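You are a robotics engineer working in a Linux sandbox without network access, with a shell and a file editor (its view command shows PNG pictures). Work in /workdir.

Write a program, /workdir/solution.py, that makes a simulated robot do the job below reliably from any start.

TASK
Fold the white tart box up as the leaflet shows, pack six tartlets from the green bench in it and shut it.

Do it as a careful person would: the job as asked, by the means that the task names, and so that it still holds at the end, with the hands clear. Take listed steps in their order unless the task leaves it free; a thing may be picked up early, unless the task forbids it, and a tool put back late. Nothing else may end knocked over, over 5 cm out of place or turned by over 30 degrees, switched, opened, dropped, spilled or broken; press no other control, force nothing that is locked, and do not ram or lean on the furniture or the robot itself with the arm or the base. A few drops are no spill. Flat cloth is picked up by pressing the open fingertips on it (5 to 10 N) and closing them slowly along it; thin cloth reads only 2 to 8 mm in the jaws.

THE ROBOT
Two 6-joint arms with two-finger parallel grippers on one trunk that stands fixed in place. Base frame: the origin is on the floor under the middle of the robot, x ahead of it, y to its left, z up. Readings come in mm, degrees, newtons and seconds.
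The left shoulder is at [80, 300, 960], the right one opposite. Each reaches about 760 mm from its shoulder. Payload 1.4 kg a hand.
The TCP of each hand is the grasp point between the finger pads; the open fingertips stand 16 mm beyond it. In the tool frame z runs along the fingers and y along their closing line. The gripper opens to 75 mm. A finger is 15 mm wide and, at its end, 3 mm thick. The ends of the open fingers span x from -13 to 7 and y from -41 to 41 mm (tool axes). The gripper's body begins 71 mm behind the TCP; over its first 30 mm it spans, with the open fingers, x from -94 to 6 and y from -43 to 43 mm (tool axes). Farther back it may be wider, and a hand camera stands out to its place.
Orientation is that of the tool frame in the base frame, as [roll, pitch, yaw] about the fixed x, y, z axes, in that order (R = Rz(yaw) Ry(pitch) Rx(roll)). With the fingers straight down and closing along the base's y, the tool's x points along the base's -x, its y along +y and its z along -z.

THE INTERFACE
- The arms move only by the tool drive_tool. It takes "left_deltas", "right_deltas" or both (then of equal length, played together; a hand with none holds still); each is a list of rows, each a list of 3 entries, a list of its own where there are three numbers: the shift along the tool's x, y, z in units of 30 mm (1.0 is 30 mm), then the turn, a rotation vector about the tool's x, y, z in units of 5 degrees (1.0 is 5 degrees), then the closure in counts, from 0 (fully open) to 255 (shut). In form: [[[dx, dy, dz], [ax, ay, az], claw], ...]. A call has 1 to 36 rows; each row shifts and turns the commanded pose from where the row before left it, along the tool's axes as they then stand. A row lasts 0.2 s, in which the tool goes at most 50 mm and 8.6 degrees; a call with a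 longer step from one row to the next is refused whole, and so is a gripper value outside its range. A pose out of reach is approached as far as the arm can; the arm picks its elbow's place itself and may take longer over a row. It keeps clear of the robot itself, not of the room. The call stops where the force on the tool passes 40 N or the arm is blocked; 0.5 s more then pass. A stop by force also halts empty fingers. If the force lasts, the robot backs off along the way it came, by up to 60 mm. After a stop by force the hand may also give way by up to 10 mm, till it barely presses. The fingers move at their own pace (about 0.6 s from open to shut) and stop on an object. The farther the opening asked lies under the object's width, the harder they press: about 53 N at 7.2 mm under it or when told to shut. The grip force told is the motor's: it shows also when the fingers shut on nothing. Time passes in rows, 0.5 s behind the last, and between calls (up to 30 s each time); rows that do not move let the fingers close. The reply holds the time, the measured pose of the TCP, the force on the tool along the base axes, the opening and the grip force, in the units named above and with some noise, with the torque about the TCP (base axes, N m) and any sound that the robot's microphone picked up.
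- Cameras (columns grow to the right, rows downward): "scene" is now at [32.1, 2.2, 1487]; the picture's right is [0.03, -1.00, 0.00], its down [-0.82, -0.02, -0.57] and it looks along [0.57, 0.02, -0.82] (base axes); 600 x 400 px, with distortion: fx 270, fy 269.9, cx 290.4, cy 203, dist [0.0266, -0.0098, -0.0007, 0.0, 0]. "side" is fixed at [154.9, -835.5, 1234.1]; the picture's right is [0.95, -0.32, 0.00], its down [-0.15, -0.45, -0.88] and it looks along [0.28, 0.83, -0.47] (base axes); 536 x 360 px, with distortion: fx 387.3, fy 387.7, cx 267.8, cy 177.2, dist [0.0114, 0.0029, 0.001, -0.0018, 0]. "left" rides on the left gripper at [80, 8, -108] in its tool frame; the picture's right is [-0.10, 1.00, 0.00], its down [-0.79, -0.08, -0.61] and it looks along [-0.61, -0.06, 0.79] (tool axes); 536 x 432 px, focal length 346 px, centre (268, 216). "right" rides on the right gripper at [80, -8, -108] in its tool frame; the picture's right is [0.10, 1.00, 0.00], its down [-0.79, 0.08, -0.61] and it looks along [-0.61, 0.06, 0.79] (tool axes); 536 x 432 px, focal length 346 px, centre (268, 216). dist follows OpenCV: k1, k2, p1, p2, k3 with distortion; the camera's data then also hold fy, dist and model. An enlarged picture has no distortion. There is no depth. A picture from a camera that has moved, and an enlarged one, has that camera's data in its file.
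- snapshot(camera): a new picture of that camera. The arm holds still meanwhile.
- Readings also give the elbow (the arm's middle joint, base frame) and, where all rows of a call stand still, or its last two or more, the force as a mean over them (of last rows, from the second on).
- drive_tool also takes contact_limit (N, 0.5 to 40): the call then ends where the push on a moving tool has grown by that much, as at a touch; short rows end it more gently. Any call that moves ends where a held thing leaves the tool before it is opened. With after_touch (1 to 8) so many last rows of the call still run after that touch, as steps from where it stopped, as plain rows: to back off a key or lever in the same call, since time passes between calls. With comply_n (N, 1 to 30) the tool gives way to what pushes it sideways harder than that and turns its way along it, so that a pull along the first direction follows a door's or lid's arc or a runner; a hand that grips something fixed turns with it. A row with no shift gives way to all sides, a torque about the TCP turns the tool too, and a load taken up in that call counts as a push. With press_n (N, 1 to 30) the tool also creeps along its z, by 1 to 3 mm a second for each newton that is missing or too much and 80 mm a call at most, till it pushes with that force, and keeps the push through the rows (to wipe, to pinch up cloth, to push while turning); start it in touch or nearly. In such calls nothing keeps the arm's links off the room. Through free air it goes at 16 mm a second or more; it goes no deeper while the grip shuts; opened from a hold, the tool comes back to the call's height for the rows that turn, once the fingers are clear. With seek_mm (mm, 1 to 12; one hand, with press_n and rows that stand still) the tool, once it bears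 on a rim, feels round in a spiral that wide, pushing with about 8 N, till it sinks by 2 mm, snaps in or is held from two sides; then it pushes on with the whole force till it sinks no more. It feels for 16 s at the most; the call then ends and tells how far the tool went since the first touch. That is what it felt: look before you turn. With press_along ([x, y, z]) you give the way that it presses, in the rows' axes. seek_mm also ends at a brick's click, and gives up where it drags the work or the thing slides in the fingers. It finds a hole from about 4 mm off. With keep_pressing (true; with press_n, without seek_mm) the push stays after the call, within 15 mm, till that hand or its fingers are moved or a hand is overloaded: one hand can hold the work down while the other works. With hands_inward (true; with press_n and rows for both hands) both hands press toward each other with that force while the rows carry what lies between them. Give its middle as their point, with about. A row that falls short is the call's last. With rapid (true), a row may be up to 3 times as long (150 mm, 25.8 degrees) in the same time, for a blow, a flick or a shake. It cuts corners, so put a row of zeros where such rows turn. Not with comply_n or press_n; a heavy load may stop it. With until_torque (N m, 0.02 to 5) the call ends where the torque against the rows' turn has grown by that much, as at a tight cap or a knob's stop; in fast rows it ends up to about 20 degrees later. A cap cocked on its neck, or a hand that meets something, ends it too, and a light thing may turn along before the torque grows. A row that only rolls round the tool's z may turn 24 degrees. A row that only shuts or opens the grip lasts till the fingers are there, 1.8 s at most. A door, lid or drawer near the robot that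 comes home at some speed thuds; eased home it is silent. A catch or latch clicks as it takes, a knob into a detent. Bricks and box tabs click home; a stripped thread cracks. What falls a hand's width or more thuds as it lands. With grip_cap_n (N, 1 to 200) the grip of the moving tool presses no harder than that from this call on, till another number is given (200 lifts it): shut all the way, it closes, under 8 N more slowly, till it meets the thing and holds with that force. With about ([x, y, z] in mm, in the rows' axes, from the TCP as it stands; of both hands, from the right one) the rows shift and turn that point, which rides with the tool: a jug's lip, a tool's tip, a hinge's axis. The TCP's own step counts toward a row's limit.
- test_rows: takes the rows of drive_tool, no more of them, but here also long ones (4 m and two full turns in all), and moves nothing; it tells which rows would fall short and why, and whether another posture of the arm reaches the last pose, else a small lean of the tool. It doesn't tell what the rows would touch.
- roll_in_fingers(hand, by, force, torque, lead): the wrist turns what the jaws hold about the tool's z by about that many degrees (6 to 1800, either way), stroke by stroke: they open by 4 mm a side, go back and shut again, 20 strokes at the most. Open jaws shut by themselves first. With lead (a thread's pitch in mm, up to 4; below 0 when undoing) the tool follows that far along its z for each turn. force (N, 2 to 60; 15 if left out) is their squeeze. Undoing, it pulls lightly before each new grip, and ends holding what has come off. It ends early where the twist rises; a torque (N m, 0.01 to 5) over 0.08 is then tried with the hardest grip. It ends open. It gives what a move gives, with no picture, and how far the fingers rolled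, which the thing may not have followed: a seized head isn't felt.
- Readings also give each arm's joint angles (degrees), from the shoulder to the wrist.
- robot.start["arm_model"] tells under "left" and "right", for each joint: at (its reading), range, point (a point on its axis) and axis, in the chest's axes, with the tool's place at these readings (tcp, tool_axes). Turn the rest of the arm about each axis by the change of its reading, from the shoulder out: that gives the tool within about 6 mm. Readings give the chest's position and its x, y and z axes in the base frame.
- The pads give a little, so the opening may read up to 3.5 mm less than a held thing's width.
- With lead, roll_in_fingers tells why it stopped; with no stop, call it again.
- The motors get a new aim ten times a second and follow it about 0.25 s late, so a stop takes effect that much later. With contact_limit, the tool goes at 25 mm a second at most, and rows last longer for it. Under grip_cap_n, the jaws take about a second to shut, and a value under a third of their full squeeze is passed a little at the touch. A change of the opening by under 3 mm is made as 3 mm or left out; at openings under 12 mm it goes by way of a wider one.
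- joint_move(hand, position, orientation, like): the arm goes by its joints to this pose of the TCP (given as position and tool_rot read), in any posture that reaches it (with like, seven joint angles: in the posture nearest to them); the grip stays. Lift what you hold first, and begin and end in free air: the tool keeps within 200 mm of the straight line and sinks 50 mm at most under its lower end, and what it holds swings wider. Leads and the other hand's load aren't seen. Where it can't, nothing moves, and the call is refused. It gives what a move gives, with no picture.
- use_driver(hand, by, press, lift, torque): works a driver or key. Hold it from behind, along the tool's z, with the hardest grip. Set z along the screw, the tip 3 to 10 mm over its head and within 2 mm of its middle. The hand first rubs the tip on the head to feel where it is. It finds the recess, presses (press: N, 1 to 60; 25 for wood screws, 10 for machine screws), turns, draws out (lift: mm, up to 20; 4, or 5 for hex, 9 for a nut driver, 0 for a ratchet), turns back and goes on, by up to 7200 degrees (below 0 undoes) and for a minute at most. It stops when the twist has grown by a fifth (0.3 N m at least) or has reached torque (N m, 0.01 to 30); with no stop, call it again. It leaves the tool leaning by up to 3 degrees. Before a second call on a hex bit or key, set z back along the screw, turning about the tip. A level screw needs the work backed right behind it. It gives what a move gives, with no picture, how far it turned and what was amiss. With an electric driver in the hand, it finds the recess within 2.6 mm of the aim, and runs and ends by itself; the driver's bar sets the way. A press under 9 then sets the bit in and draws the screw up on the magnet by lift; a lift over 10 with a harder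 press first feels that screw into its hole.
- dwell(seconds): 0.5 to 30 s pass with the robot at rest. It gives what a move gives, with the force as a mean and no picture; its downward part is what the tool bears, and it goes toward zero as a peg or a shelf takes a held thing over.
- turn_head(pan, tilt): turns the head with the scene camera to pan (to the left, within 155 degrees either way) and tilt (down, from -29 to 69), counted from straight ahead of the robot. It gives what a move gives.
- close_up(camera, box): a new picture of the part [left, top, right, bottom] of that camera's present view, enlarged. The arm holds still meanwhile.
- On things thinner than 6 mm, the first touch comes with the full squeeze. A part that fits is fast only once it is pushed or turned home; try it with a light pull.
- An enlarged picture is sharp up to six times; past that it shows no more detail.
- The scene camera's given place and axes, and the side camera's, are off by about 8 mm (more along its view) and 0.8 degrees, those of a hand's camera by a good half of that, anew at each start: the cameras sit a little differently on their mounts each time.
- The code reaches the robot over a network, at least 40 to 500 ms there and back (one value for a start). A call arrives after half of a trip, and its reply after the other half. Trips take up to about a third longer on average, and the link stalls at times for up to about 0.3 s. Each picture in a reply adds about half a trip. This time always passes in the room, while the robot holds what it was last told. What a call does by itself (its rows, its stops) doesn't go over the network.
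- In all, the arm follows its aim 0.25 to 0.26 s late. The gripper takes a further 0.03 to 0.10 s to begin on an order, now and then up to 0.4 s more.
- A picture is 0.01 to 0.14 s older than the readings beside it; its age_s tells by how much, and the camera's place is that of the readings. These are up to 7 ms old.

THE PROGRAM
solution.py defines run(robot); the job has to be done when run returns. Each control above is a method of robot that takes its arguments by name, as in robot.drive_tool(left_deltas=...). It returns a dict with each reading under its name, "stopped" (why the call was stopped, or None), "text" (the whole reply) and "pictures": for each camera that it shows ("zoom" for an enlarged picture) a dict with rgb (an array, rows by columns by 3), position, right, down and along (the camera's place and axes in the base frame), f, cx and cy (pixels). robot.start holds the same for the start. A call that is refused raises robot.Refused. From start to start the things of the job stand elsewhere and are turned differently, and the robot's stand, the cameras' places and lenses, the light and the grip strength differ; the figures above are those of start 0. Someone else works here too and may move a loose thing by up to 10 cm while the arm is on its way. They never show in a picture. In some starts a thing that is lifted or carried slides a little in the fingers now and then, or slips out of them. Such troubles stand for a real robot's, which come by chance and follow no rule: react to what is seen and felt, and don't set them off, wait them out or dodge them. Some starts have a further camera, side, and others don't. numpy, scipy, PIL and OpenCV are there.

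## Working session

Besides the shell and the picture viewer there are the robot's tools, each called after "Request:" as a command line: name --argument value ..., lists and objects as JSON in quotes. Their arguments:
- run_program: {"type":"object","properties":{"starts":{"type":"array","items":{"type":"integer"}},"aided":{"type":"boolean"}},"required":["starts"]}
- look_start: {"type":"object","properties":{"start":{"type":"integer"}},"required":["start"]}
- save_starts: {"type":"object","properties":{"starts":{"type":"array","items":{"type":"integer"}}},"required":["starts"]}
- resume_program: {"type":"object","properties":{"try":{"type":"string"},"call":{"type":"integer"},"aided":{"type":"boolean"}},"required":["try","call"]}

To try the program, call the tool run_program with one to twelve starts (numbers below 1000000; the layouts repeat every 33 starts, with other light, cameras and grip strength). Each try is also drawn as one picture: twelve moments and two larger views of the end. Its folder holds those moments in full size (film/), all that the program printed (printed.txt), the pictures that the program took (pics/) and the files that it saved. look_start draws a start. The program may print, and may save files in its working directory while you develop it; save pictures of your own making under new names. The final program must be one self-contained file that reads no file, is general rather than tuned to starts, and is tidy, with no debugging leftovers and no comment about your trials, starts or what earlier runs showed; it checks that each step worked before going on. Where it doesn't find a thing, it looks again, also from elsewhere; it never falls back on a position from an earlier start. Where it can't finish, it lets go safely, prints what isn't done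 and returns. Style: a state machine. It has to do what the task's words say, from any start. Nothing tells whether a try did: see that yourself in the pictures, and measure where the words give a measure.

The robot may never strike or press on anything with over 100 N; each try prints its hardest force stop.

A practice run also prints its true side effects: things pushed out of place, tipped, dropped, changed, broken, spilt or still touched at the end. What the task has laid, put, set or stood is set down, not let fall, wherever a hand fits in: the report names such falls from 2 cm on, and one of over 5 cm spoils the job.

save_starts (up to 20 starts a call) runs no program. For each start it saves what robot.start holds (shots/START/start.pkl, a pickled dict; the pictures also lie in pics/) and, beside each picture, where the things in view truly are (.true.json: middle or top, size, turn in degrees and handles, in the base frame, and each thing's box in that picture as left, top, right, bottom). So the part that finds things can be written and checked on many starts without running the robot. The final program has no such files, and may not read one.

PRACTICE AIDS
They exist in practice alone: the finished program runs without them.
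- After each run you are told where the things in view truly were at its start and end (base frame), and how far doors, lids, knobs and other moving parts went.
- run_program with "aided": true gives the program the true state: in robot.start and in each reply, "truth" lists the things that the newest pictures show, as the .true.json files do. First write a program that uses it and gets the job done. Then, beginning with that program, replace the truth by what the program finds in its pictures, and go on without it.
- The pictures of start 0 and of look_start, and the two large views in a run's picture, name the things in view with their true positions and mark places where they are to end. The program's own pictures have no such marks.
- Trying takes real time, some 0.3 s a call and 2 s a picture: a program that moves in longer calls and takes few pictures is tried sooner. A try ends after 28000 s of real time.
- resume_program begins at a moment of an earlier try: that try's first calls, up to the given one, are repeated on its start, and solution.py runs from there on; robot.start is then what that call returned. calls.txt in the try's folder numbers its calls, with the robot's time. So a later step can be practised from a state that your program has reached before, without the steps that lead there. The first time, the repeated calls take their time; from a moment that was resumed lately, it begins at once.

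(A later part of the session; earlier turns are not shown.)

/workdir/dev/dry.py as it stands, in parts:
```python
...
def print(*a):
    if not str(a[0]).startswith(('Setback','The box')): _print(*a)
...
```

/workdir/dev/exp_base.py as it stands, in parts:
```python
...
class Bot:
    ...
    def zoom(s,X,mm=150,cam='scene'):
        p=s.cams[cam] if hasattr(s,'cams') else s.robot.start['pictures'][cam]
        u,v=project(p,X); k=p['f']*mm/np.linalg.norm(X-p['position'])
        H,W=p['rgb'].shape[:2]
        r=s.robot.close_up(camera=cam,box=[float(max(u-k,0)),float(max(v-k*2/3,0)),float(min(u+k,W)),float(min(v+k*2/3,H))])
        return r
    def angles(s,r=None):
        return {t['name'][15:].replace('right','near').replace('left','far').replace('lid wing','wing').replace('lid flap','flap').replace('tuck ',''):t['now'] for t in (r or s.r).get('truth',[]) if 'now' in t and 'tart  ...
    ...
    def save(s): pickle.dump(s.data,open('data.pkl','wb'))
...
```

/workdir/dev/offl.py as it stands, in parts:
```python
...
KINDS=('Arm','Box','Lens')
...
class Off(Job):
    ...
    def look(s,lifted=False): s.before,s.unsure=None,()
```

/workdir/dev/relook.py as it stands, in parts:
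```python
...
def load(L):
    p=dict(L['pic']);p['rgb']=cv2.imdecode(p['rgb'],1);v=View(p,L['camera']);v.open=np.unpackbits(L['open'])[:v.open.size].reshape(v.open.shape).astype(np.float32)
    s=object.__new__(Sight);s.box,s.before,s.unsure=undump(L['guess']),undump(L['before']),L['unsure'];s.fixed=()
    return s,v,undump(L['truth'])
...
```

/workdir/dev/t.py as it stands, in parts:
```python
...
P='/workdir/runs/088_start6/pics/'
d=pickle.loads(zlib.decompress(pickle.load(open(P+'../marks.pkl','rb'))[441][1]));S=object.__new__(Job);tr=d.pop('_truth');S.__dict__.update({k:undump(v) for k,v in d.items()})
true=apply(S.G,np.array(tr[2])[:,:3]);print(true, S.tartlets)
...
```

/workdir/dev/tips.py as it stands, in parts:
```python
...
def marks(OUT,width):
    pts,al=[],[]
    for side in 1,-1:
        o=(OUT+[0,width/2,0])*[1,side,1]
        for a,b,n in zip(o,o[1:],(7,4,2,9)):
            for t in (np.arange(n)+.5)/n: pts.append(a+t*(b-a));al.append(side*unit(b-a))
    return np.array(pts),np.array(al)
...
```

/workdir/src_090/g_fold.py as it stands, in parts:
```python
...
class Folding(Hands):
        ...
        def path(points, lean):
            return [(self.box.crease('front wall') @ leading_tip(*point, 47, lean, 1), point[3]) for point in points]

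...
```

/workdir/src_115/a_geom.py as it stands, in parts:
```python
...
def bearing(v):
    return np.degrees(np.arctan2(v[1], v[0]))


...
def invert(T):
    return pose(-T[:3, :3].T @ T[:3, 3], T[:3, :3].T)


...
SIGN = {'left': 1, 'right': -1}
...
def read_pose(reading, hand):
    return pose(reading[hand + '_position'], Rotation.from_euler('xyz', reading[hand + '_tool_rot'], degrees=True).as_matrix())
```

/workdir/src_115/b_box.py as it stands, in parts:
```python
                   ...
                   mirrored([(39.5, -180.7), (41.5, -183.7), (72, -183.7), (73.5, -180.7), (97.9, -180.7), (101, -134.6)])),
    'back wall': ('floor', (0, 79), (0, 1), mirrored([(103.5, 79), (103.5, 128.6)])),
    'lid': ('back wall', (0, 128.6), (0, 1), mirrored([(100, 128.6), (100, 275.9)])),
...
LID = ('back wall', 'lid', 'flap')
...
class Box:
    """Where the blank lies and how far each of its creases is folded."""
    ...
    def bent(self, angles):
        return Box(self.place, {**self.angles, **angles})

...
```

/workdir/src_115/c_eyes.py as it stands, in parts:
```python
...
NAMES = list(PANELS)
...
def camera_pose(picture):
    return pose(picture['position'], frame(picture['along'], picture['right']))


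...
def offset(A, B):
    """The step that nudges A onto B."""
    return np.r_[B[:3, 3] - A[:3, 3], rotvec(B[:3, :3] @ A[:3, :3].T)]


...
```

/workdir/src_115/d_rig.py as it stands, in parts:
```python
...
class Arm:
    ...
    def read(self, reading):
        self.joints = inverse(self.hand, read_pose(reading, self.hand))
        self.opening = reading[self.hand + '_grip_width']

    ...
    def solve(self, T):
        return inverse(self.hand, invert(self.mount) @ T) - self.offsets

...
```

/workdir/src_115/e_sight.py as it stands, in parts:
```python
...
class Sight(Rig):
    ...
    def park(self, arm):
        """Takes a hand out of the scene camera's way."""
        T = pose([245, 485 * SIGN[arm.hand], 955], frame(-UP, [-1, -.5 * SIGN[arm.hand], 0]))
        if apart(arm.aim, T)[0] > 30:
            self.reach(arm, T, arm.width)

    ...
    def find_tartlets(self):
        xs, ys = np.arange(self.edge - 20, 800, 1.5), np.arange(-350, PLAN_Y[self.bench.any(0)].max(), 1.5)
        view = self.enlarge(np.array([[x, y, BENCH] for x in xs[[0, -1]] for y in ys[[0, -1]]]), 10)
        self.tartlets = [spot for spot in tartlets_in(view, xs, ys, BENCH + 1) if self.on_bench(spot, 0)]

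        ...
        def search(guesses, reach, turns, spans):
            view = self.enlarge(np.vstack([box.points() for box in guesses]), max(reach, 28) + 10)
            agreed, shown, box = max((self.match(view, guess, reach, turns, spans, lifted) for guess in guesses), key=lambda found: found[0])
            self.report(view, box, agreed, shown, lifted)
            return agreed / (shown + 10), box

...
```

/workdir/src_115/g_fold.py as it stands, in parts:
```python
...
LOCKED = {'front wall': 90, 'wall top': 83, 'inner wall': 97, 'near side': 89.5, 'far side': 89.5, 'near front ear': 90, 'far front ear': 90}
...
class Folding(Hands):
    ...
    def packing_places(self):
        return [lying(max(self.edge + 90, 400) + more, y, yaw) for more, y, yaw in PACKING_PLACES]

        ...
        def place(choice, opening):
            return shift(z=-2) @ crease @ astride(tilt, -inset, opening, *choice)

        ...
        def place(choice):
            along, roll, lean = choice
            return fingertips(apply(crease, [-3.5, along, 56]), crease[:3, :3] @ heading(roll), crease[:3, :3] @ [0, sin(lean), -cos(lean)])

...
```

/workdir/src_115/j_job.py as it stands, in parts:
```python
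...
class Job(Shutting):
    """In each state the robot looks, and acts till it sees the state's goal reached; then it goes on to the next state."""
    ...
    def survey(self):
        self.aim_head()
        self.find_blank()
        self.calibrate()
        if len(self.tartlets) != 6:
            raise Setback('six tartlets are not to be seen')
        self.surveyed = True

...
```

View /workdir/runs/115_start137/film.png

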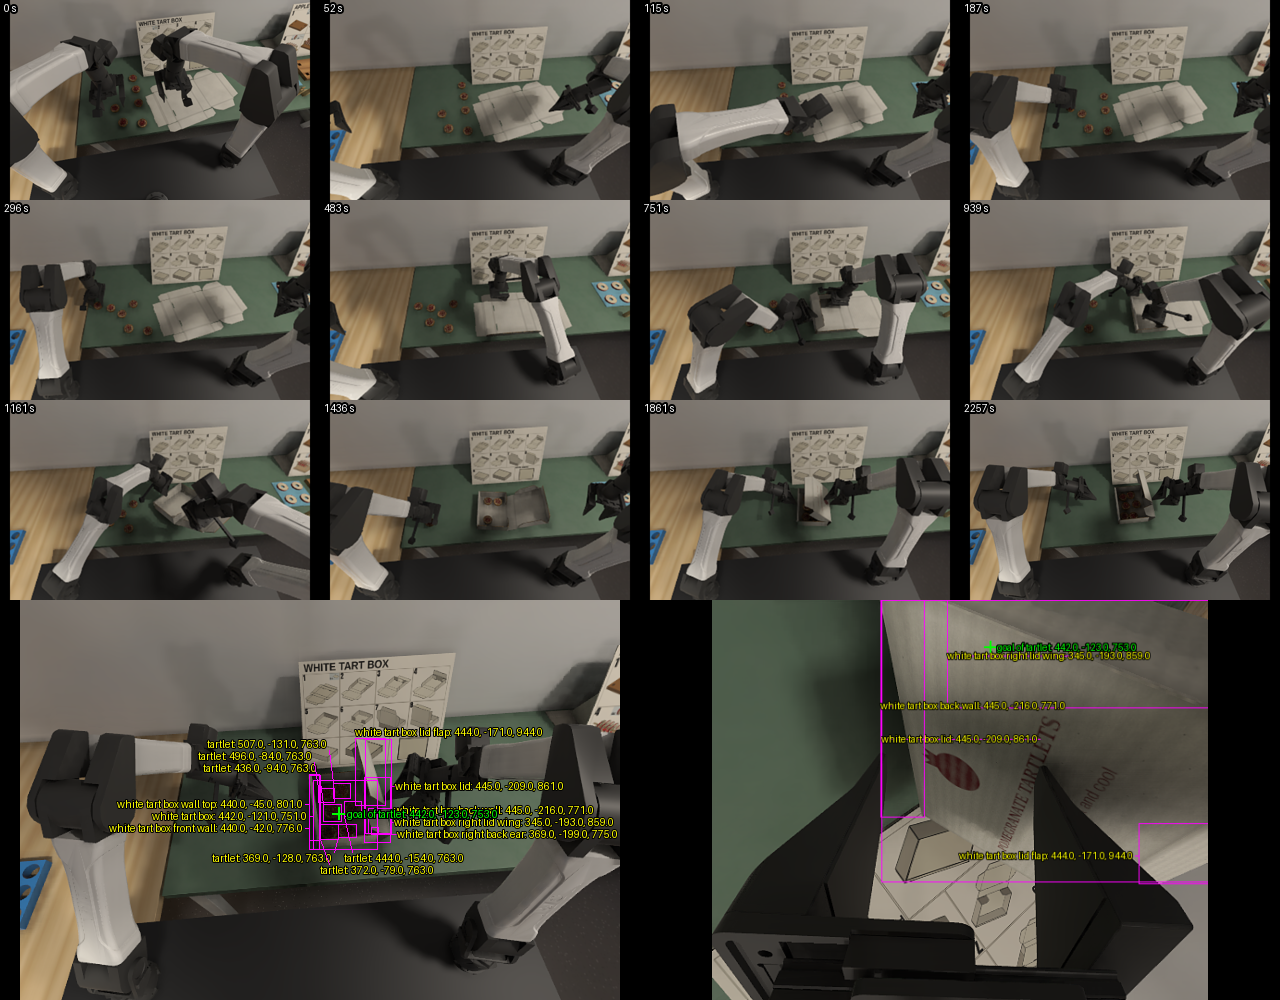

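```bash
cd /workdir; python3 - <<'E'
import glob,re
from PIL import Image,ImageDraw
fs=sorted(glob.glob('runs/115_start137/pics/*zoom.png'),key=lambda f:int(re.search(r'/(\d+)_',f)[1]))
calls=[l.split() for l in open('runs/115_start137/calls.txt')]
cu=[c for c in calls if c[-1]=='close_up']
print(len(fs),len(cu))
pairs=list(zip(fs,cu[-len(fs):]))
sel=[p for p in pairs if float(p[1][1])>1540]
print(len(sel),[(c[0],c[1]) for f,c in sel])
sel=sel[:36]
W,H=260,190
m=Image.new('RGB',(W*6,H*6))
for i,(f,c) in enumerate(sel):
    im=Image.open(f);im.thumbnail((W,H));im=im.point(lambda v:min(255,int(v*1.5)));ImageDraw.Draw(im).text((2,2),c[0]+' '+c[1],fill='yellow');m.paste(im,(i%6*W,i//6*H))
m.save('m.png')
E
```

```text
157 157
62 [('917', '1574.3'), ('930', '1591.5'), ('931', '1591.8'), ('955', '1626.9'), ('966', '1641.8'), ('967', '1642.2'), ('970', '1647.2'), ('988', '1671.0'), ('1033', '1713.4'), ('1034', '1717.2'), ('1037', '1722.6'), ('1059', '1747.2'), ('1062', '1750.2'), ('1065', '1753.5'), ('1068', '1756.7'), ('1119', '1831.5'), ('1120', '1835.0'), ('1123', '1840.2'), ('1145', '1865.0'), ('1148', '1868.2'), ('1151', '1871.4'), ('1152', '1873.2'), ('1155', '1877.5'), ('1166', '1893.2'), ('1167', '1897.1'), ('1168', '1903.1'), ('1171', '1908.6'), ('1193', '1933.6'), ('1196', '1937.5'), ('1199', '1941.5'), ('1202', '1945.5'), ('1203', '1947.5'), ('1214', '1965.6'), ('1215', '1969.5'), ('1216', '1975.7'), ('1219', '1985.8'), ('1230', '2008.4'), ('1231', '2008.9'), ('1234', '2014.5'), ('1255', '2038.8'), ('1258', '2042.6'), ('1261', '2045.9'), ('1262', '2047.5'), ('1265', '2051.9'), ('1276', '2067.8'), ('1277', '2071.6'), ('1280', '2077.0'), ('1302', '2101.9'), ('1303', '2103.5'), ('1306', '2108.4'), ('1309', '2111.9'), ('1361', '2187.2'), ('1362', '2190.7'), ('1363', '2196.5'),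 ('1366', '2202.1'), ('1388', '2227.2'), ('1391', '2230.4'), ('1394', '2233.9'), ('1395', '2236.1'), ('1396', '2240.6'), ('1397', '2243.8'), ('1400', '2248.1')]
```

View /workdir/m.png

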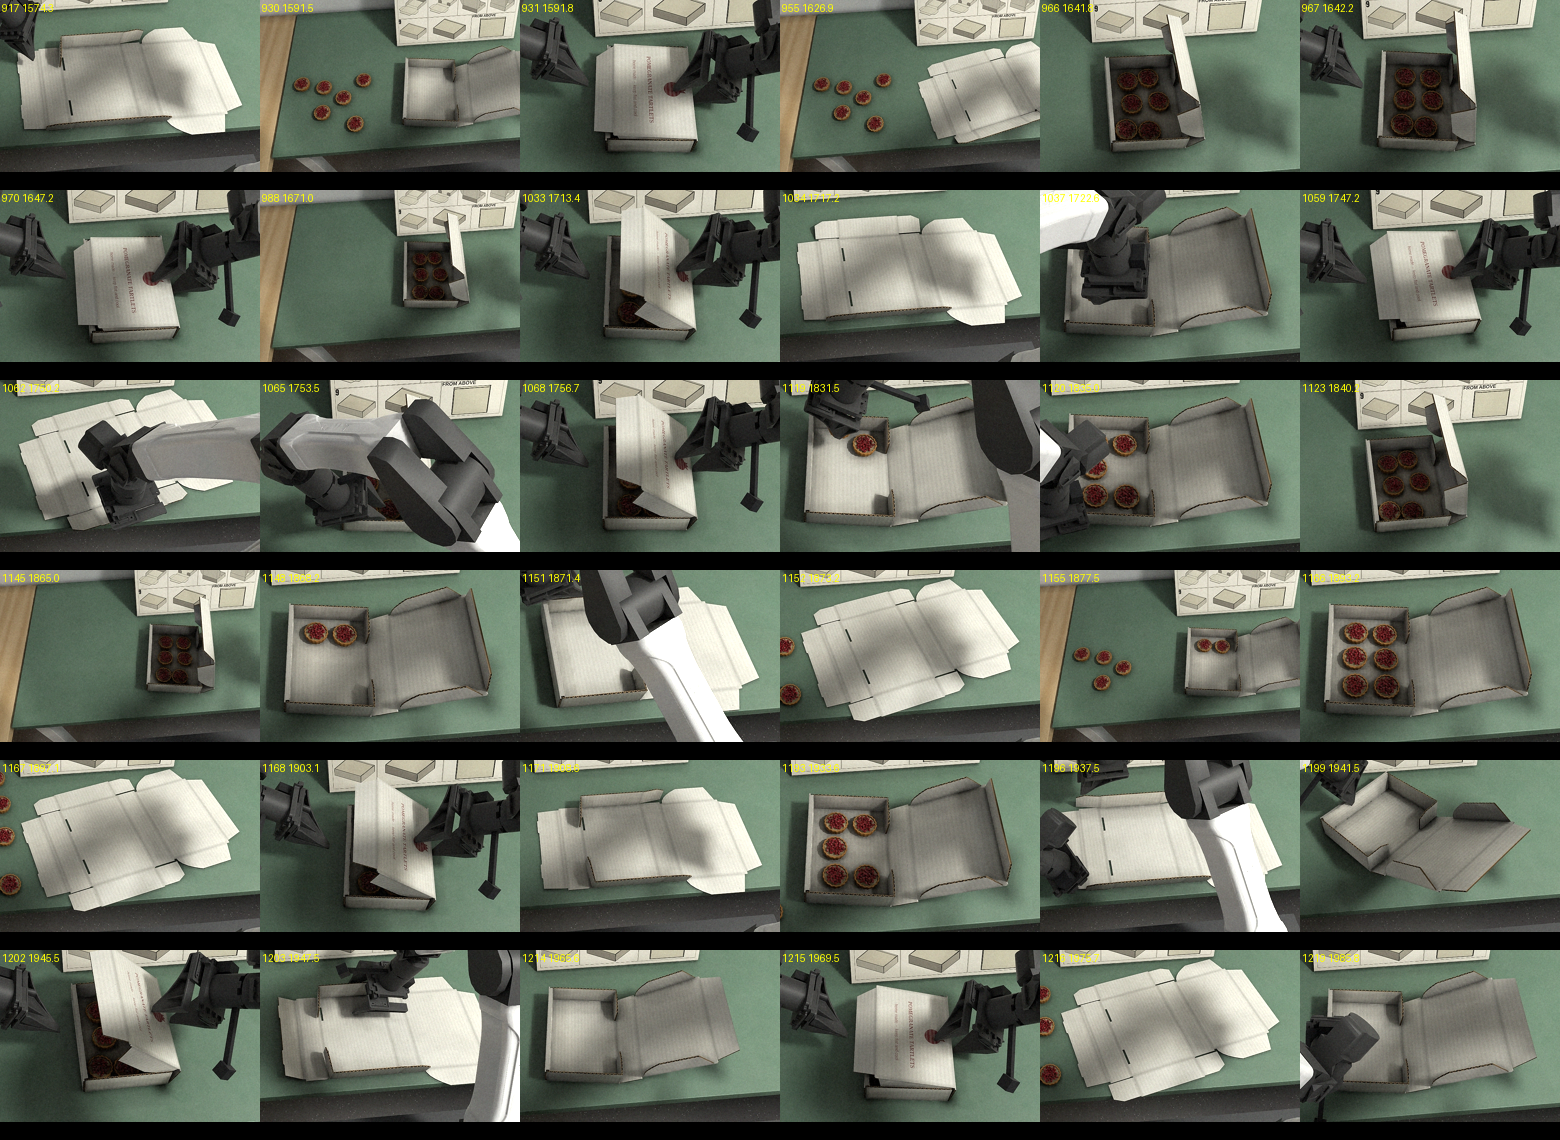

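```bash
cd /workdir; cat > dev/zooms.py <<'E'
import glob,re,sys
from PIL import Image,ImageDraw
run,a,n=sys.argv[1],int(sys.argv[2]),int(sys.argv[3]);cols=int(sys.argv[4]) if len(sys.argv)>4 else 6
fs=sorted(glob.glob(f'runs/{run}/pics/*zoom.png'),key=lambda f:int(re.search(r'/(\d+)_zoom',f)[1]))
cu=[c for c in map(str.split,open(f'runs/{run}/calls.txt')) if c[-1]=='close_up']
sel=[p for p in zip(fs,cu[-len(fs):]) if int(p[1][0])>=a][:n]
W=1560//cols;H=W*3//4
m=Image.new('RGB',(W*cols,H*-(-len(sel)//cols)))
for i,(f,c) in enumerate(sel):
    im=Image.open(f);im.thumbnail((W,H));im=im.point(lambda v:min(255,int(v*1.4)));ImageDraw.Draw(im).text((2,2),c[0]+' '+c[1],fill='yellow');m.paste(im,(i%cols*W,i//cols*H))
m.save('m.png')
E
python3 dev/zooms.py 115_start137 966 20 5
```

```text
(no output)
```

View /workdir/m.png

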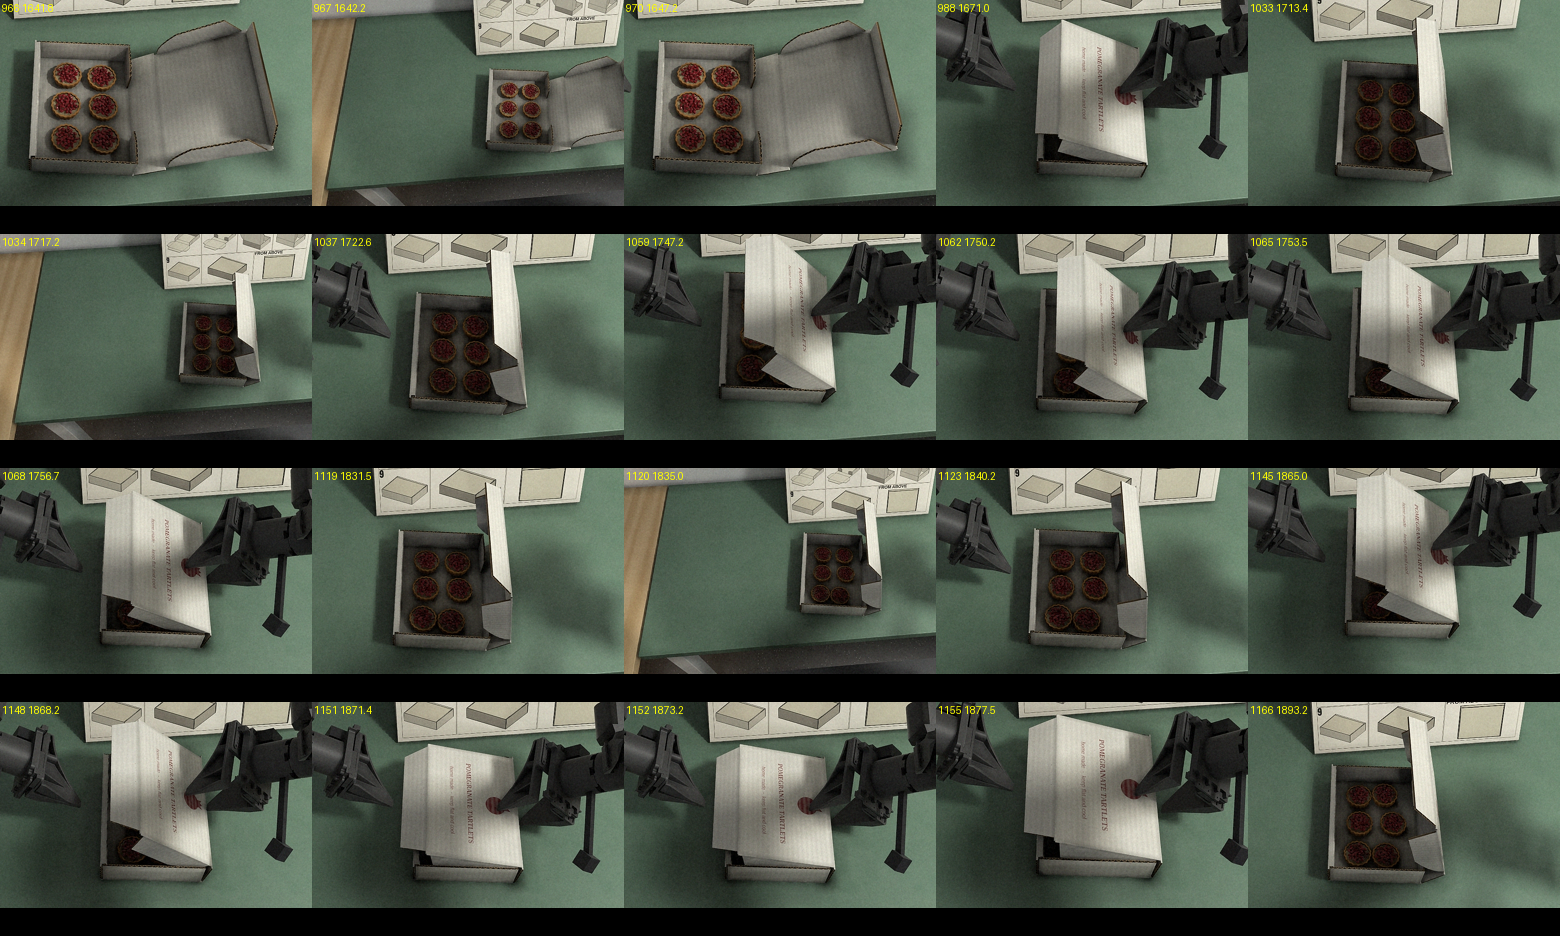

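```bash
cd /workdir; sed -n '/^class Sight/,/    def calibrate/p' src/e_sight.py; sed -n '/    def chart_bench/,/    def expect/p' src/e_sight.py | head -5; sed -n '/^class View/,/    def project/p' src/c_eyes.py; cat runs/115_start137/pics/$(ls runs/115_start137/pics | grep right.json | sort -n | sed -n 2p); echo; ls runs/115_start137/pics | grep png | sort -n | head -42 | tr '\n' ' '; grep -E "close_up|snapshot|turn_head" runs/115_start137/calls.txt | head -40 | awk '{printf "%s:%s ",$1,substr($4,1,2)}'; sed -n '/^class Counter/,/^def where/p' dev/lab.py
```

```text
class Sight(Rig):
    """Keeps track of the box (self.box), the tartlets and the bench."""

    def __init__(self, robot):
        super().__init__(robot)
        self.eyes = {hand: invert(read_pose(robot.start, hand)) @ camera_pose(robot.start['pictures'][hand]) for hand in SIGN}
        self.tips_seen = {hand: fingertips_in(View(robot.start['pictures'][hand], self.eyes[hand]), robot.start[hand + '_grip_width'])
                          for hand in SIGN}
        self.eye_errors = dict.fromkeys(('scene', *SIGN), np.eye(4))
        self.box = self.before = self.head = None
        self.unsure, self.tartlets, self.awkward = (), [], []
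        self.head_turns = self.mishaps = 0

    def things(self):
        card = np.vstack([box.points() for box in (self.box, self.before) if box] + [[0, 0, BENCH]])
        return np.vstack([np.c_[card, np.full(len(card), 2.)], tartlet_balls(self.tartlets)])

    def reach(self, arm, T, width):
        self.travel(arm, T, width, self.things())
        if arm.adrift:
            with suppress(self.robot.Refused):
                self.jump(arm, T)

    def park(self, arm):
        """Takes a hand out of the scene camera's way."""
        T = pose([245, 485 * SIGN[arm.hand], 955], frame(-UP, [-1, -.5 * SIGN[arm.hand], 0]))
        if apart(arm.aim, T)[0] > 30:
            self.reach(arm, T, arm.width)

    def enlarge(self, points, margin):
        """A close-up by the scene camera of these points and what is round them."""
        uv = self.head.project(np.vstack([points + [x, y, 0] for x in (-margin, margin) for y in (-margin, margin)]))
        box = np.r_[np.maximum(uv.min(0), 0), np.minimum(uv.max(0), self.head.size)]
        picture = self.robot.close_up(camera='scene', box=box.tolist())['pictures']['zoom']
        view = View(picture, camera_pose(picture) @ self.eye_errors['scene'])
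        for arm in self.left, self.right:
            view.hide(arm.balls(arm.pose, arm.opening))
        return view

    def overview(self):
        return self.enlarge(np.array([[x, y, BENCH] for x in (240, 780) for y in (-650, 400)]), 20)

    def flat_fit(self, view, box, reach, turns):
        """The flat blank as a camera sees it, how doubtful that is, and how well it agrees."""
        _, box = max((view.shifted(box.moved(box.place @ spin(UP, yaw)), reach) for yaw in turns), key=lambda found: found[0])
        box, doubt = view.fit(box, box, FLAT, (12, 8, 6, 4, 3, 2, 2))
        agreed, shown = view.agreement(box)
        return box, doubt[:6, :6], agreed / (shown + 10)

    def aim_head(self):
        """Turns the head to the next of its views of the bench."""
        pan, tilt = HEAD_VIEWS[self.head_turns % len(HEAD_VIEWS)]
        self.head_turns += 1
        self.take(self.robot.turn_head(pan=pan, tilt=tilt))
        picture = self.robot.snapshot(camera='scene')['pictures']['scene']
        self.head = Lens(picture, camera_pose(picture))

    def find_blank(self):
        rough = blank_in(self.overview())
        view = self.enlarge(rough.points(), 35)
        box, doubt, agreement = self.flat_fit(view, rough, 24, (-3, 0, 3))
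        log('blank', rough.place[:2, 3], bearing(rough.place[:, 0]), offset(rough.place, box.place), agreement * 100)
        if agreement < .3:
            raise Setback('the flat box is not to be seen')
        self.box = Box(levelled(box.place))
        self.sightings = [('scene', view.camera @ invert(self.eye_errors['scene']), view.camera, box.place, doubt)]
        self.adjust()
        self.chart_bench()

    def adjust(self):
        """Finds the blank's place and the errors of the cameras and the arms that best explain all that they have seen."""
        start, spread = self.box.place, np.r_[100, 100, 30, SCENE_SPREAD, ARM_SPREAD, ARM_SPREAD]

        def unpack(x):
            return nudged(start, np.r_[x[:2], 0, 0, 0, x[2]]), small_move(x[3:9]), {'left': x[9:27], 'right': x[27:]}

        def misses(x):
            place, scene, arms = unpack(x)
            rows = []
            for (name, read, assumed, seen, _), scale in zip(self.sightings, scales):
                camera = read @ scene if name == 'scene' else (
                    mounting(name, arms[name][6:12]) @ forward(name, read + arms[name][:6]) @ self.eyes[name] @ small_move(arms[name][12:]))
                miss = scale @ offset(seen, assumed @ invert(camera) @ place)
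                rows.append(miss / (1 + miss @ miss / 40) ** .4)
            for hand, tips in self.tips_seen.items():
                if tips is not None:
                    rows.append((apply(invert(self.eyes[hand] @ small_move(arms[hand][12:])), [0, 0, TIP]) - tips) / (.6, .6, 1.3))
            return np.concatenate(rows + [x / spread])

        play = np.diag([.8, .8, .8, .15, .15, .15]) ** 2
        scales = [np.linalg.inv(np.linalg.cholesky(doubt + play / (25 if name == 'scene' else 1))) for name, *_, doubt in self.sightings]
        result = least_squares(misses, np.zeros(len(spread)), x_scale=spread, ftol=1e-4)
        place, self.eye_errors['scene'], arms = unpack(result.x)
        self.box = Box(place)
        for arm in self.left, self.right:
            errors = arms[arm.hand]
            arm.offsets, arm.mount, self.eye_errors[arm.hand] = errors[:6], mounting(arm.hand, errors[6:12]), small_move(errors[12:])
        self.result = result

    def chart_bench(self):
        """Maps the green bench: its free top, its near edge, and the fence that the leaflet and the wall make behind it."""
        view = self.overview()
        greenness, _, _, seen = view.plan(PLAN_X, PLAN_Y, BENCH)
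        green = cv2.medianBlur((seen & (greenness > green_level(greenness, seen))).astype(np.uint8), 3)
        top = green.copy()
        for outline in OUTLINES.values():
            cells = np.round((apply(self.box.place, outline)[:, 1::-1] - [PLAN_Y[0], PLAN_X[0]]) / CELL).astype(np.int32)
            cv2.polylines(cv2.fillPoly(top, [cells], 1), [cells], True, 1, 3)
        spots = tartlets_in(view, np.arange(180, 800, 2.), np.arange(-400, 500, 2.))
        for x, y in spots:
            cv2.circle(top, [round((y - PLAN_Y[0]) / CELL), round((x - PLAN_X[0]) / CELL)], round(42 / CELL), 1, -1)
        _, parts = cv2.connectedComponents(cv2.morphologyEx(top, cv2.MORPH_CLOSE, np.ones((3, 3))))
        top = parts == parts[tuple(np.round((self.box.place[:2, 3] - [PLAN_X[0], PLAN_Y[0]]) / CELL).astype(int))]
        columns = top.sum(0) * CELL > 150
        self.edge = np.median(PLAN_X[top.argmax(0)][columns]) + 8
        self.bench = top & (PLAN_X > self.edge)[:, None]
        backs = np.where(columns & (PLAN_Y > -600), PLAN_X[len(PLAN_X) - 1 - top[::-1].argmax(0)], PLAN_X[-1])
        self.left.fence = self.right.fence = minimum_filter1d(median_filter(backs, 15), 9)
        self.find_tartlets()

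    def on_bench(self, spot, margin):
        i, j = np.round((spot - [PLAN_X[0], PLAN_Y[0]]) / CELL).astype(int)
        cells = round(margin / CELL)
        return min(i, j) >= cells and self.bench[i - cells:i + cells + 1, j - cells:j + cells + 1].all()

    def find_tartlets(self):
        xs, ys = np.arange(self.edge - 20, 800, 1.5), np.arange(-350, PLAN_Y[self.bench.any(0)].max(), 1.5)
        view = self.enlarge(np.array([[x, y, BENCH] for x in xs[[0, -1]] for y in ys[[0, -1]]]), 10)
        self.tartlets = [spot for spot in tartlets_in(view, xs, ys, BENCH + 1) if self.on_bench(spot, 0)]

    def hand_view(self, arm):
        """A picture by a hand's camera, and the joints' readings that go with it."""
        picture = self.robot.snapshot(camera=arm.hand)['pictures'][arm.hand]
        q = inverse(arm.hand, camera_pose(picture) @ invert(self.eyes[arm.hand]))
        return View(picture, arm.place(q) @ self.eyes[arm.hand] @ self.eye_errors[arm.hand]), q

    def viewpoints(self, arm, count):
        """Poses, as unlike each other as may be, from which a hand's camera sees much of the flat blank."""
        dice, eye, other = np.random.default_rng(self.head_turns), self.eyes[arm.hand], self.other(arm)
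        lens, rim = Lens(self.robot.start['pictures'][arm.hand], eye), apply(self.box.place, RIM_POINT[RIM_JOINED < 0][::4])
        found = []
        for _ in range(6000):
            R = from_rotvec([*dice.normal(0, 30, 2), 0]) @ frame(-UP, heading(dice.uniform(0, 360)))
            target = apply(self.box.place, [dice.uniform(-60, 60), dice.uniform(-120, 220), 0])
            T = pose(target - R @ (eye[:3, 3] + dice.uniform(240, 420) * unit([-.45, 0, .89])), R)
            if T[2, 3] > BENCH + 70 and (R @ eye[:3, 2])[2] < -.6 and in_hand_view(lens.project(apply(invert(T), rim))).mean() > .5:
                if arm.room(T, 0, other) > 8 and arm.solve(T)[1] > -25 and arm.solve(T)[2] < 145:
                    found.append(arm.solve(T))
        chosen = found[:1]
        while len(chosen) < min(count, len(found)):
            chosen.append(found[cdist(found, chosen, w=[2, 2, 1, 1, 1, .4], metric='euclidean').min(1).argmax()])
        return [arm.place(q) for q in sorted(chosen, key=lambda q: q[5])]

    def calibrate(self):
    def chart_bench(self):
        """Maps the green bench: its free top, its near edge, and the fence that the leaflet and the wall make behind it."""
        view = self.overview()
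        greenness, _, _, seen = view.plan(PLAN_X, PLAN_Y, BENCH)
        green = cv2.medianBlur((seen & (greenness > green_level(greenness, seen))).astype(np.uint8), 3)
class View(Lens):
    """A picture without distortion."""

    def __init__(self, picture, camera):
        super().__init__(picture, camera)
        colour = cv2.GaussianBlur(picture['rgb'].astype(np.float32), (0, 0), .9) + 8
        light = colour.min(2)
        self.colour = np.log(colour)
        self.slope = np.dstack(np.gradient(light)[::-1]) / cv2.blur(cv2.dilate(light, np.ones((11, 11))), (5, 5))[..., None]
        greenness = self.colour @ np.float32([-.5, 1, -.5])
        self.neutral = np.clip((np.percentile(greenness, 20) + .14 - greenness) / .045, 0, 1).astype(np.float32)
        self.open = np.zeros(light.shape, np.float32)
        self.open[4:-4, 4:-4] = 1

    def plan(self, xs, ys, height):
        """How green, how red and how light a level grid of points is, and whether each is in sight."""
        uv = self.project(np.stack(np.meshgrid(xs, ys, height, indexing='ij'), -1)[:, :, 0])
        red, green, blue = sample(self.colour, uv).transpose(2, 0, 1)
        return green - (red + blue) / 2, red - green, green, sample(self.open, uv) > .5

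    def hide(self, balls):
        for *middle, radius in balls:
            depth = (middle - self.camera[:3, 3]) @ self.camera[:3, 2]
            if depth > radius:
                cv2.circle(self.open, self.project(np.array(middle)).astype(int).tolist(), int(self.f * (radius + 7) / depth), 0, -1)

    def rims(self, box):
        """The points of the box's rims that this camera sees, and how each of them should look."""
        motions = np.array([box.panel(name) for name in NAMES])
        turns, places, eye = motions[:, :3, :3], motions[:, :3, 3], self.camera[:3, 3]
        points, along, out = (np.einsum('nij,nj->ni', turns[RIM_PANEL], v) for v in (RIM_POINT, RIM_ALONG, RIM_OUT))
        points, normal = points + places[RIM_PANEL], turns[RIM_PANEL, :, 2]
        back = eye - points
        back /= np.linalg.norm(back, axis=1)[:, None]
        across = np.cross(along, back)
        length = np.linalg.norm(across, axis=1)
        across *= (np.sign((across * out).sum(1) + 1e-9) / length)[:, None]
        face = normal * np.sign((normal * back).sum(1))[:, None] * CARD / 2
        eyes = np.einsum('pji,pj->pi', turns, eye - places)

        def pierced(targets):
            """How far before the targets their lines of sight pass through each panel; -inf where they miss it."""
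            rays = (targets - eye) @ turns
            part = (CARD / 2 - eyes[:, 2:]) / (rays[..., 2] + 1e-9)
            hit = panel_at(eyes[:, None] + rays * part[..., None]) == np.arange(len(NAMES))[:, None]
            hit[RIM_PANEL, np.arange(len(targets))] = False
            return np.where(hit, (1 - part) * np.linalg.norm(targets - eye, axis=1), -np.inf).max(0)

        beside = pierced(points + 4 * across)
        cut, backed = RIM_JOINED < 0, beside > -np.inf
        folded = (normal * turns[RIM_JOINED, :, 2]).sum(1) < cos(30)
        seen = (pierced(points + face - across) < 2.5) & (cut | folded) & ((beside < 4) | ~cut)
        edge_on = (out * back).sum(1) > .4
        kinds = [(seen & ~backed, 1, 1, 1.), (seen & backed & cut & edge_on, 1, 1, .8), (seen & backed & cut & edge_on, -1, -1, .8),
                 (seen & backed & cut & ~edge_on, 1, 0, .6), (seen & backed & ~cut, 1, 0, .25)]
        index = np.concatenate([np.flatnonzero(kind[0]) for kind in kinds])
        side, darkening, weight = np.repeat([kind[1:] for kind in kinds], [kind[0].sum() for kind in kinds], axis=0).T
        points = points[index] + face[index] * side[:, None]
        uv = self.project(points)
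        way = self.project(points + RIM_SPACING * along[index]) - uv
        spacing = np.linalg.norm(way, axis=1)[:, None]
        way = np.c_[way[:, 1], -way[:, 0]] / spacing
        way *= np.sign(((self.project(points + across[index]) - uv) * way).sum(1))[:, None]
        weight = weight * length[index] / crowding(uv, way, spacing, darkening)
        return dict(panel=RIM_PANEL[index], points=points, uv=uv, way=way, darkening=darkening, weight=weight)

    def contrast(self, rims, steps):
        """How well, from 0 to 1, the picture shows each rim point so many pixels farther out."""
        spots = rims['uv'][:, None] + rims['way'][:, None] * np.asarray(steps)[:, None]
        fall = -(sample(self.slope, spots) * rims['way'][:, None]).sum(2)
        sign = rims['darkening'][:, None]
        fall = np.maximum(np.where(sign == 0, np.abs(fall), sign * fall), 0)
        return fall / (fall + np.where(sign == 0, .022, .04)) * sample(self.open, spots)

    def card_contrast(self, rims, steps):
        """The same, but an edge whose light side is green is the bench's own."""
        spots = rims['uv'][:, None] + rims['way'][:, None] * (steps - 2 * rims['darkening'][:, None])[..., None]
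        return self.contrast(rims, steps) * sample(self.neutral, spots)

    def agreement(self, box, slack=2):
        """How much of the box the picture bears out, and how much of it should show."""
        rims = self.rims(box)
        weight = rims['weight'] * sample(self.open, rims['uv'])
        return weight @ (self.card_contrast(rims, np.arange(-slack, slack + 1)).max(1) - .35), weight.sum()

    def shifted(self, box, reach):
        """The best agreement that a shift of the box over the bench gives, and the box so shifted."""
        rims = {key: value[::2] for key, value in self.rims(box).items()}
        angle, wide = np.degrees(np.arctan2(rims['way'][:, 1], rims['way'][:, 0])), np.ones((5, 5), np.uint8)
        steps = np.arange(-reach, reach + 1, min(4, 3.5 * np.linalg.norm(box.place[:3, 3] - self.camera[:3, 3]) / self.f + .8))
        moves = np.stack(np.meshgrid(steps, steps, 0.), -1).reshape(-1, 3)
        total = np.zeros(len(moves))
        for sector in range(0, 360, 30):
            chosen = (np.abs(wrap(angle - sector)) <= 15) & (rims['darkening'] > 0)
            if chosen.any():
                fall = cv2.dilate(np.maximum(self.slope @ -heading(sector)[:2].astype(np.float32), 0), wide)
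                votes = (fall / (fall + .04) - .35) * self.open
                total += sample(votes, self.project(rims['points'][chosen] + moves[:, None])) @ rims['weight'][chosen]
        return total.max(), box.moved(shift(*moves[total.argmax()]) @ box.place)

    def fit(self, box, expected, spread, ranges=(8, 6, 4, 3, 2, 2)):
        """Draws the box onto the picture's edges. spread: how far the six of its place and each angle may be from the expected."""
        for reach in ranges:
            rims = self.rims(box)
            steps = np.arange(-reach - 1, reach + 1.1, .5)
            contrast = self.card_contrast(rims, steps)
            peaks = (contrast[:, 1:-1] >= contrast[:, :-2]) & (contrast[:, 1:-1] > contrast[:, 2:])
            at = (peaks * contrast[:, 1:-1] * (1 - .3 * (steps[1:-1] / (reach + 1)) ** 2)).argmax(1)
            before, peak, after = (contrast[np.arange(len(at)), at + i] for i in range(3))
            miss = steps[at + 1] + np.clip((before - after) / np.minimum(before - 2 * peak + after, -1e-6), -1, 1) / 4
            trust = rims['weight'] * np.clip(peak - .3, 0, .5) * peaks.any(1) * (contrast[:, 1:-1].max(1) > 0)
            points = rims['points']
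            ways = [np.tile(axis, (len(points), 1)) for axis in np.eye(3)]
            ways += [np.radians(np.cross(axis, points - box.place[:3, 3])) for axis in np.eye(3)]
            for index, name in enumerate(NAMES[1:], 1):
                crease = box.crease(name)
                ways.append(np.radians(np.cross(points - crease[:3, 3], crease[:3, 1])) * CARRIES[index, rims['panel'], None])
            slopes = ((self.project(points + np.array(ways)) - rims['uv']) * rims['way']).sum(2).T
            astray = np.r_[offset(box.place, expected.place), [expected.angles[name] - box.angles[name] for name in NAMES[1:]]]
            step = np.zeros(len(spread))
            for softness in reach, reach / 2, reach / 3, reach / 3:
                weights = trust / (1 + ((miss - slopes @ step) / softness) ** 2) / (reach / 2) ** 2
                doubt = np.linalg.inv(slopes.T * weights @ slopes + np.diag(spread ** -2.))
                step = doubt @ (slopes.T * weights @ miss + astray / spread ** 2)
            box = Box(nudged(box.place, step), {name: box.angles[name] + more for name, more in zip(NAMES[1:], step[6:])})
        return box, doubt
{"position": [359.6, 29.5, 988.6], "right": [-0.0831, -0.7985, 0.5962], "down": [-0.9928, 0.1178, 0.0194], "along": [-0.0856, -0.5903, -0.8026], "f": 345.6, "cx": 268.0, "cy": 216.0, "age_s": 0.023}
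000_left.png 000_right.png 000_scene.png 000_side.png 009_scene.png 010_zoom.png 011_zoom.png 012_zoom.png 013_zoom.png 019_right.png 025_right.png 029_right.png 034_right.png 039_right.png 044_right.png 049_right.png 054_right.png 059_right.png 063_right.png 069_right.png 077_left.png 082_left.png 087_left.png 092_left.png 097_left.png 101_left.png 106_left.png 110_left.png 115_left.png 119_left.png 124_left.png 127_zoom.png 129_zoom.png 130_zoom.png 131_zoom.png 132_zoom.png 138_left.png 156_left.png 157_zoom.png 168_zoom.png 169_zoom.png 175_left.png 7:tu 8:sn 9:cl 10:cl 11:cl 12:cl 17:sn 21:sn 25:sn 29:sn 33:sn 37:sn 41:sn 45:sn 49:sn 53:sn 57:sn 63:sn 67:sn 71:sn 75:sn 79:sn 83:sn 87:sn 91:sn 95:sn 99:sn 103:sn 106:cl 107:cl 108:cl 109:cl 110:cl 115:sn 131:sn 132:cl 142:cl 143:cl 148:sn 163:sn class Counter:
    def __init__(s,robot,n): s._r=robot; s.n=n; s.start=robot.start; s.Refused=robot.Refused; s.known={}; s.B=None; s.tilt=0; s.tarts=[]; s.t=0; s.note(robot.start)
    def note(s,r):
        s.t=r.get('time',s.t)
        for t in r.get('truth',[]):
            if 'now' in t and 'tart box' in t['name']:
                s.known[t['name'][15:].replace('right','near').replace('left','far').replace('lid wing','wing').replace('lid flap','flap').replace('tuck ','')]=t['now']
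            if t['name']=='white tart box': s.B=pose([t['centre'][0],t['centre'][1],750],turn(UP,t['yaw'])) if t['tilt']<6 else pose(t['centre'],turn(UP,t['yaw'])@turn([1,0,0],t['tilt']))@shift(z=-1.4); s.tilt=t['tilt']
        ta=[t['centre']+[t['tilt']] for t in r.get('truth',[]) if t['name']=='tartlet']
        if ta: s.tarts=ta
        if r.get('stopped'): log('  !!',r['stopped'][:150])
        for l in r.get('text','').split('\n'):
            if any(k in l for k in('sound','hear','click','short','thud')): log('  !!',l[:160])
    def __getattr__(s,k):
        f=getattr(s._r,k)
        def g(**kw):
            s.n+=1; B=s.B; r=f(**kw); s.note(r)
            if 'pictures' in r and r['pictures']: s.pic=list(r['pictures'].values())[0]
            if B is not None and np.linalg.norm(s.B[:3,3]-B[:3,3])>TRACE: log('  ~moved',(s.B[:2,3]-B[:2,3]).round(),k,where())
            return r
        return g
def where(tb=None):
```

```bash
cd /workdir; cat > dev/rebuild.py <<'E'
# rebuilds a mark for a try of the final build from its pictures: rebuild.py run call state
exec(open('/workdir/dev/offl.py').read())
from PIL import Image
run,call,state=sys.argv[1],int(sys.argv[2]),int(sys.argv[3])
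D=f'/workdir/runs/{run}/pics/'
def pic(f):
    d=json.load(open(f[:-3]+'json'));d={k:np.array(v) if isinstance(v,list) else v for k,v in d.items()};d['rgb']=np.array(Image.open(f).convert('RGB'));return d
fs=sorted(glob.glob(D+'*.png'),key=lambda f:int(os.path.basename(f).split('_')[0]))
Q={k:[f for f in fs if f.endswith(k+'.png') and '/000_' not in f] for k in ('scene','zoom','left','right')}
cu=[int(c[0]) for c in map(str.split,open(D+'../calls.txt')) if c[-1]=='close_up'];Z=dict(zip(cu,Q['zoom']))
st=pickle.load(open(sorted(glob.glob('/workdir/shots/*/start.pkl'))[0],'rb'))
eyes={h:invert(read_pose(st,h))@camera_pose(st['pictures'][h]) for h in SIGN}
start=dict(st);start['pictures']={k:pic(D+f'000_{k}.png') for k in ('scene','left','right')}
for h in SIGN:
    T=camera_pose(start['pictures'][h])@invert(eyes[h]);start[h+'_position']=T[:3,3];start[h+'_tool_rot']=Rotation.from_matrix(T[:3,:3]).as_euler('xyz',degrees=True)
class R(Fake):
    def snapshot(s,camera): return {'pictures':{camera:pic(Q[camera].pop(0))}}
    def close_up(s,**k): return {'pictures':{'zoom':pic(Q['zoom'].pop(0))}}
r=R();r.start=start
class J(Off):
    __init__=Job.__init__;look=Job.look
    def reach(s,arm,T,w): arm.goal=arm.joints=arm.solve(T);arm.width=arm.opening=w
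    def viewpoints(s,arm,n):
        n=0
        while Q[arm.hand][n:] and int(os.path.basename(Q[arm.hand][n]).split('_')[0])<int(os.path.basename(Q['zoom'][0]).split('_')[0]): n+=1
        return [arm.aim]*n
s=J(r);s.park(s.left);s.park(s.right);s.survey()
np.set_printoptions(precision=1)
print('blank',s.box.place[:2,3],bearing(s.box.place[:,0]),s.tartlets)
for a in s.left,s.right: print(a.offsets,offset(np.eye(4),a.mount))
s.park(s.left);s.park(s.right)
i=cu.index(call);Q['zoom']=[Z[cu[i-1]]]*9;s.clicks=2
s.box=Box(s.packing_places()[0],{**dict.fromkeys(NAMES[1:],0.),**{n:90. for n in NAMES[1:]},'back wall':35.,'lid':0.,'flap':65.}).bent(LOCKED)
s.unsure=LID;s.look();Q['zoom']=[Z[call]];s.find_tartlets();s.box=s.box.bent(LOCKED)
print(s.box.place[:2,3],bearing(s.box.place[:,0]),{k:round(v) for k,v in s.box.angles.items()},s.tartlets)
s.state,s.informed,s.packed_at=state,True,s.box.place
def dump(o): return (type(o).__name__,{k:dump(v) for k,v in o.__dict__.items()}) if type(o).__name__ in KINDS else o
d={k:dump(v) for k,v in s.__dict__.items() if k not in('robot','reading','result','sightings')};d['_truth']=({},None,[]);d['G']=np.eye(4)
pickle.dump({call:(call,zlib.compress(pickle.dumps(d)))},open(D+'../marks.pkl','wb'))
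E
python3 dev/rebuild.py 115_start137 967 14 2>&1 | tail -12; grep close_up runs/115_start53/calls.txt | tail -3; python3 dev/rebuild.py 115_start53 $(grep close_up runs/115_start53/calls.txt | tail -1 | cut -d' ' -f1) 13 2>&1 | tail -12
```

```text
    blank [ 408. -232.] -168.0 [-6.  5.  7. -0. -0.  0.] 46.8
blank [ 401.8 -224.5] -167.7816793130295 [array([594.2,  28.5]), array([511.7,  19.2]), array([408.8, 143.1]), array([298.9,   9.5]), array([420. ,  15.1]), array([320.3, 106.4])]
[-0.4 -0.1 -0.3  0.5 -3.  -0.2] [ 1.8 12.2 -5.   0.6 -0.   0.1]
[-0.1 -0.6  1.  -0.4  0.2 -0.4] [ 4.2 -1.3 -3.7 -0.  -0.3 -0. ]
[ 402.4 -130.2] 171.87269745501797 {'floor': 0, 'front wall': 90, 'wall top': 83, 'inner wall': 97, 'back wall': 33, 'lid': 0, 'flap': 68, 'near side': 90, 'near front ear': 90, 'near back ear': 90, 'near wing': 94, 'far side': 90, 'far front ear': 90, 'far back ear': 89, 'far wing': 93} [array([ 456.5, -172. ]), array([ 410.2, -105.1]), array([ 400.7, -163.9]), array([ 466.6, -114.9]), array([ 344.7, -155.7]), array([351.8, -98.5])]
1041 1678.8 s close_up
1042 1679.8 s close_up
1043 1680.1 s close_up
    blank [ 468. -312.] 180.0 [-8.  6.  8. -0. -0.  1.] 47.0
blank [ 451.7 -294. ] -178.64577545769592 [array([606.5, -29.4]), array([690.5,   7.2]), array([402.5, -54.5]), array([484.2,  54.9]), array([396.4,  28.5]), array([473.8, -26.9])]
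[ 0.9  0.1  0.8  1.6  2.5 -5. ] [10.9  4.1 -5.2  0.4 -0.6 -0.2]
[ 0.2 -0.2  0.5  2.   1.1  2.8] [12.3  3.  -6.5  0.1 -0.7  0. ]
[ 406.2 -136. ] 174.85309672247783 {'floor': 0, 'front wall': 90, 'wall top': 83, 'inner wall': 97, 'back wall': 36, 'lid': 0, 'flap': 66, 'near side': 90, 'near front ear': 90, 'near back ear': 90, 'near wing': 93, 'far side': 90, 'far front ear': 90, 'far back ear': 90, 'far wing': 92} [array([690.5,   7.2]), array([ 465.1, -118.6]), array([ 463. , -174.3]), array([ 349.7, -160.2]), array([ 355.6, -107.1]), array([ 412.3, -105.6])]
```

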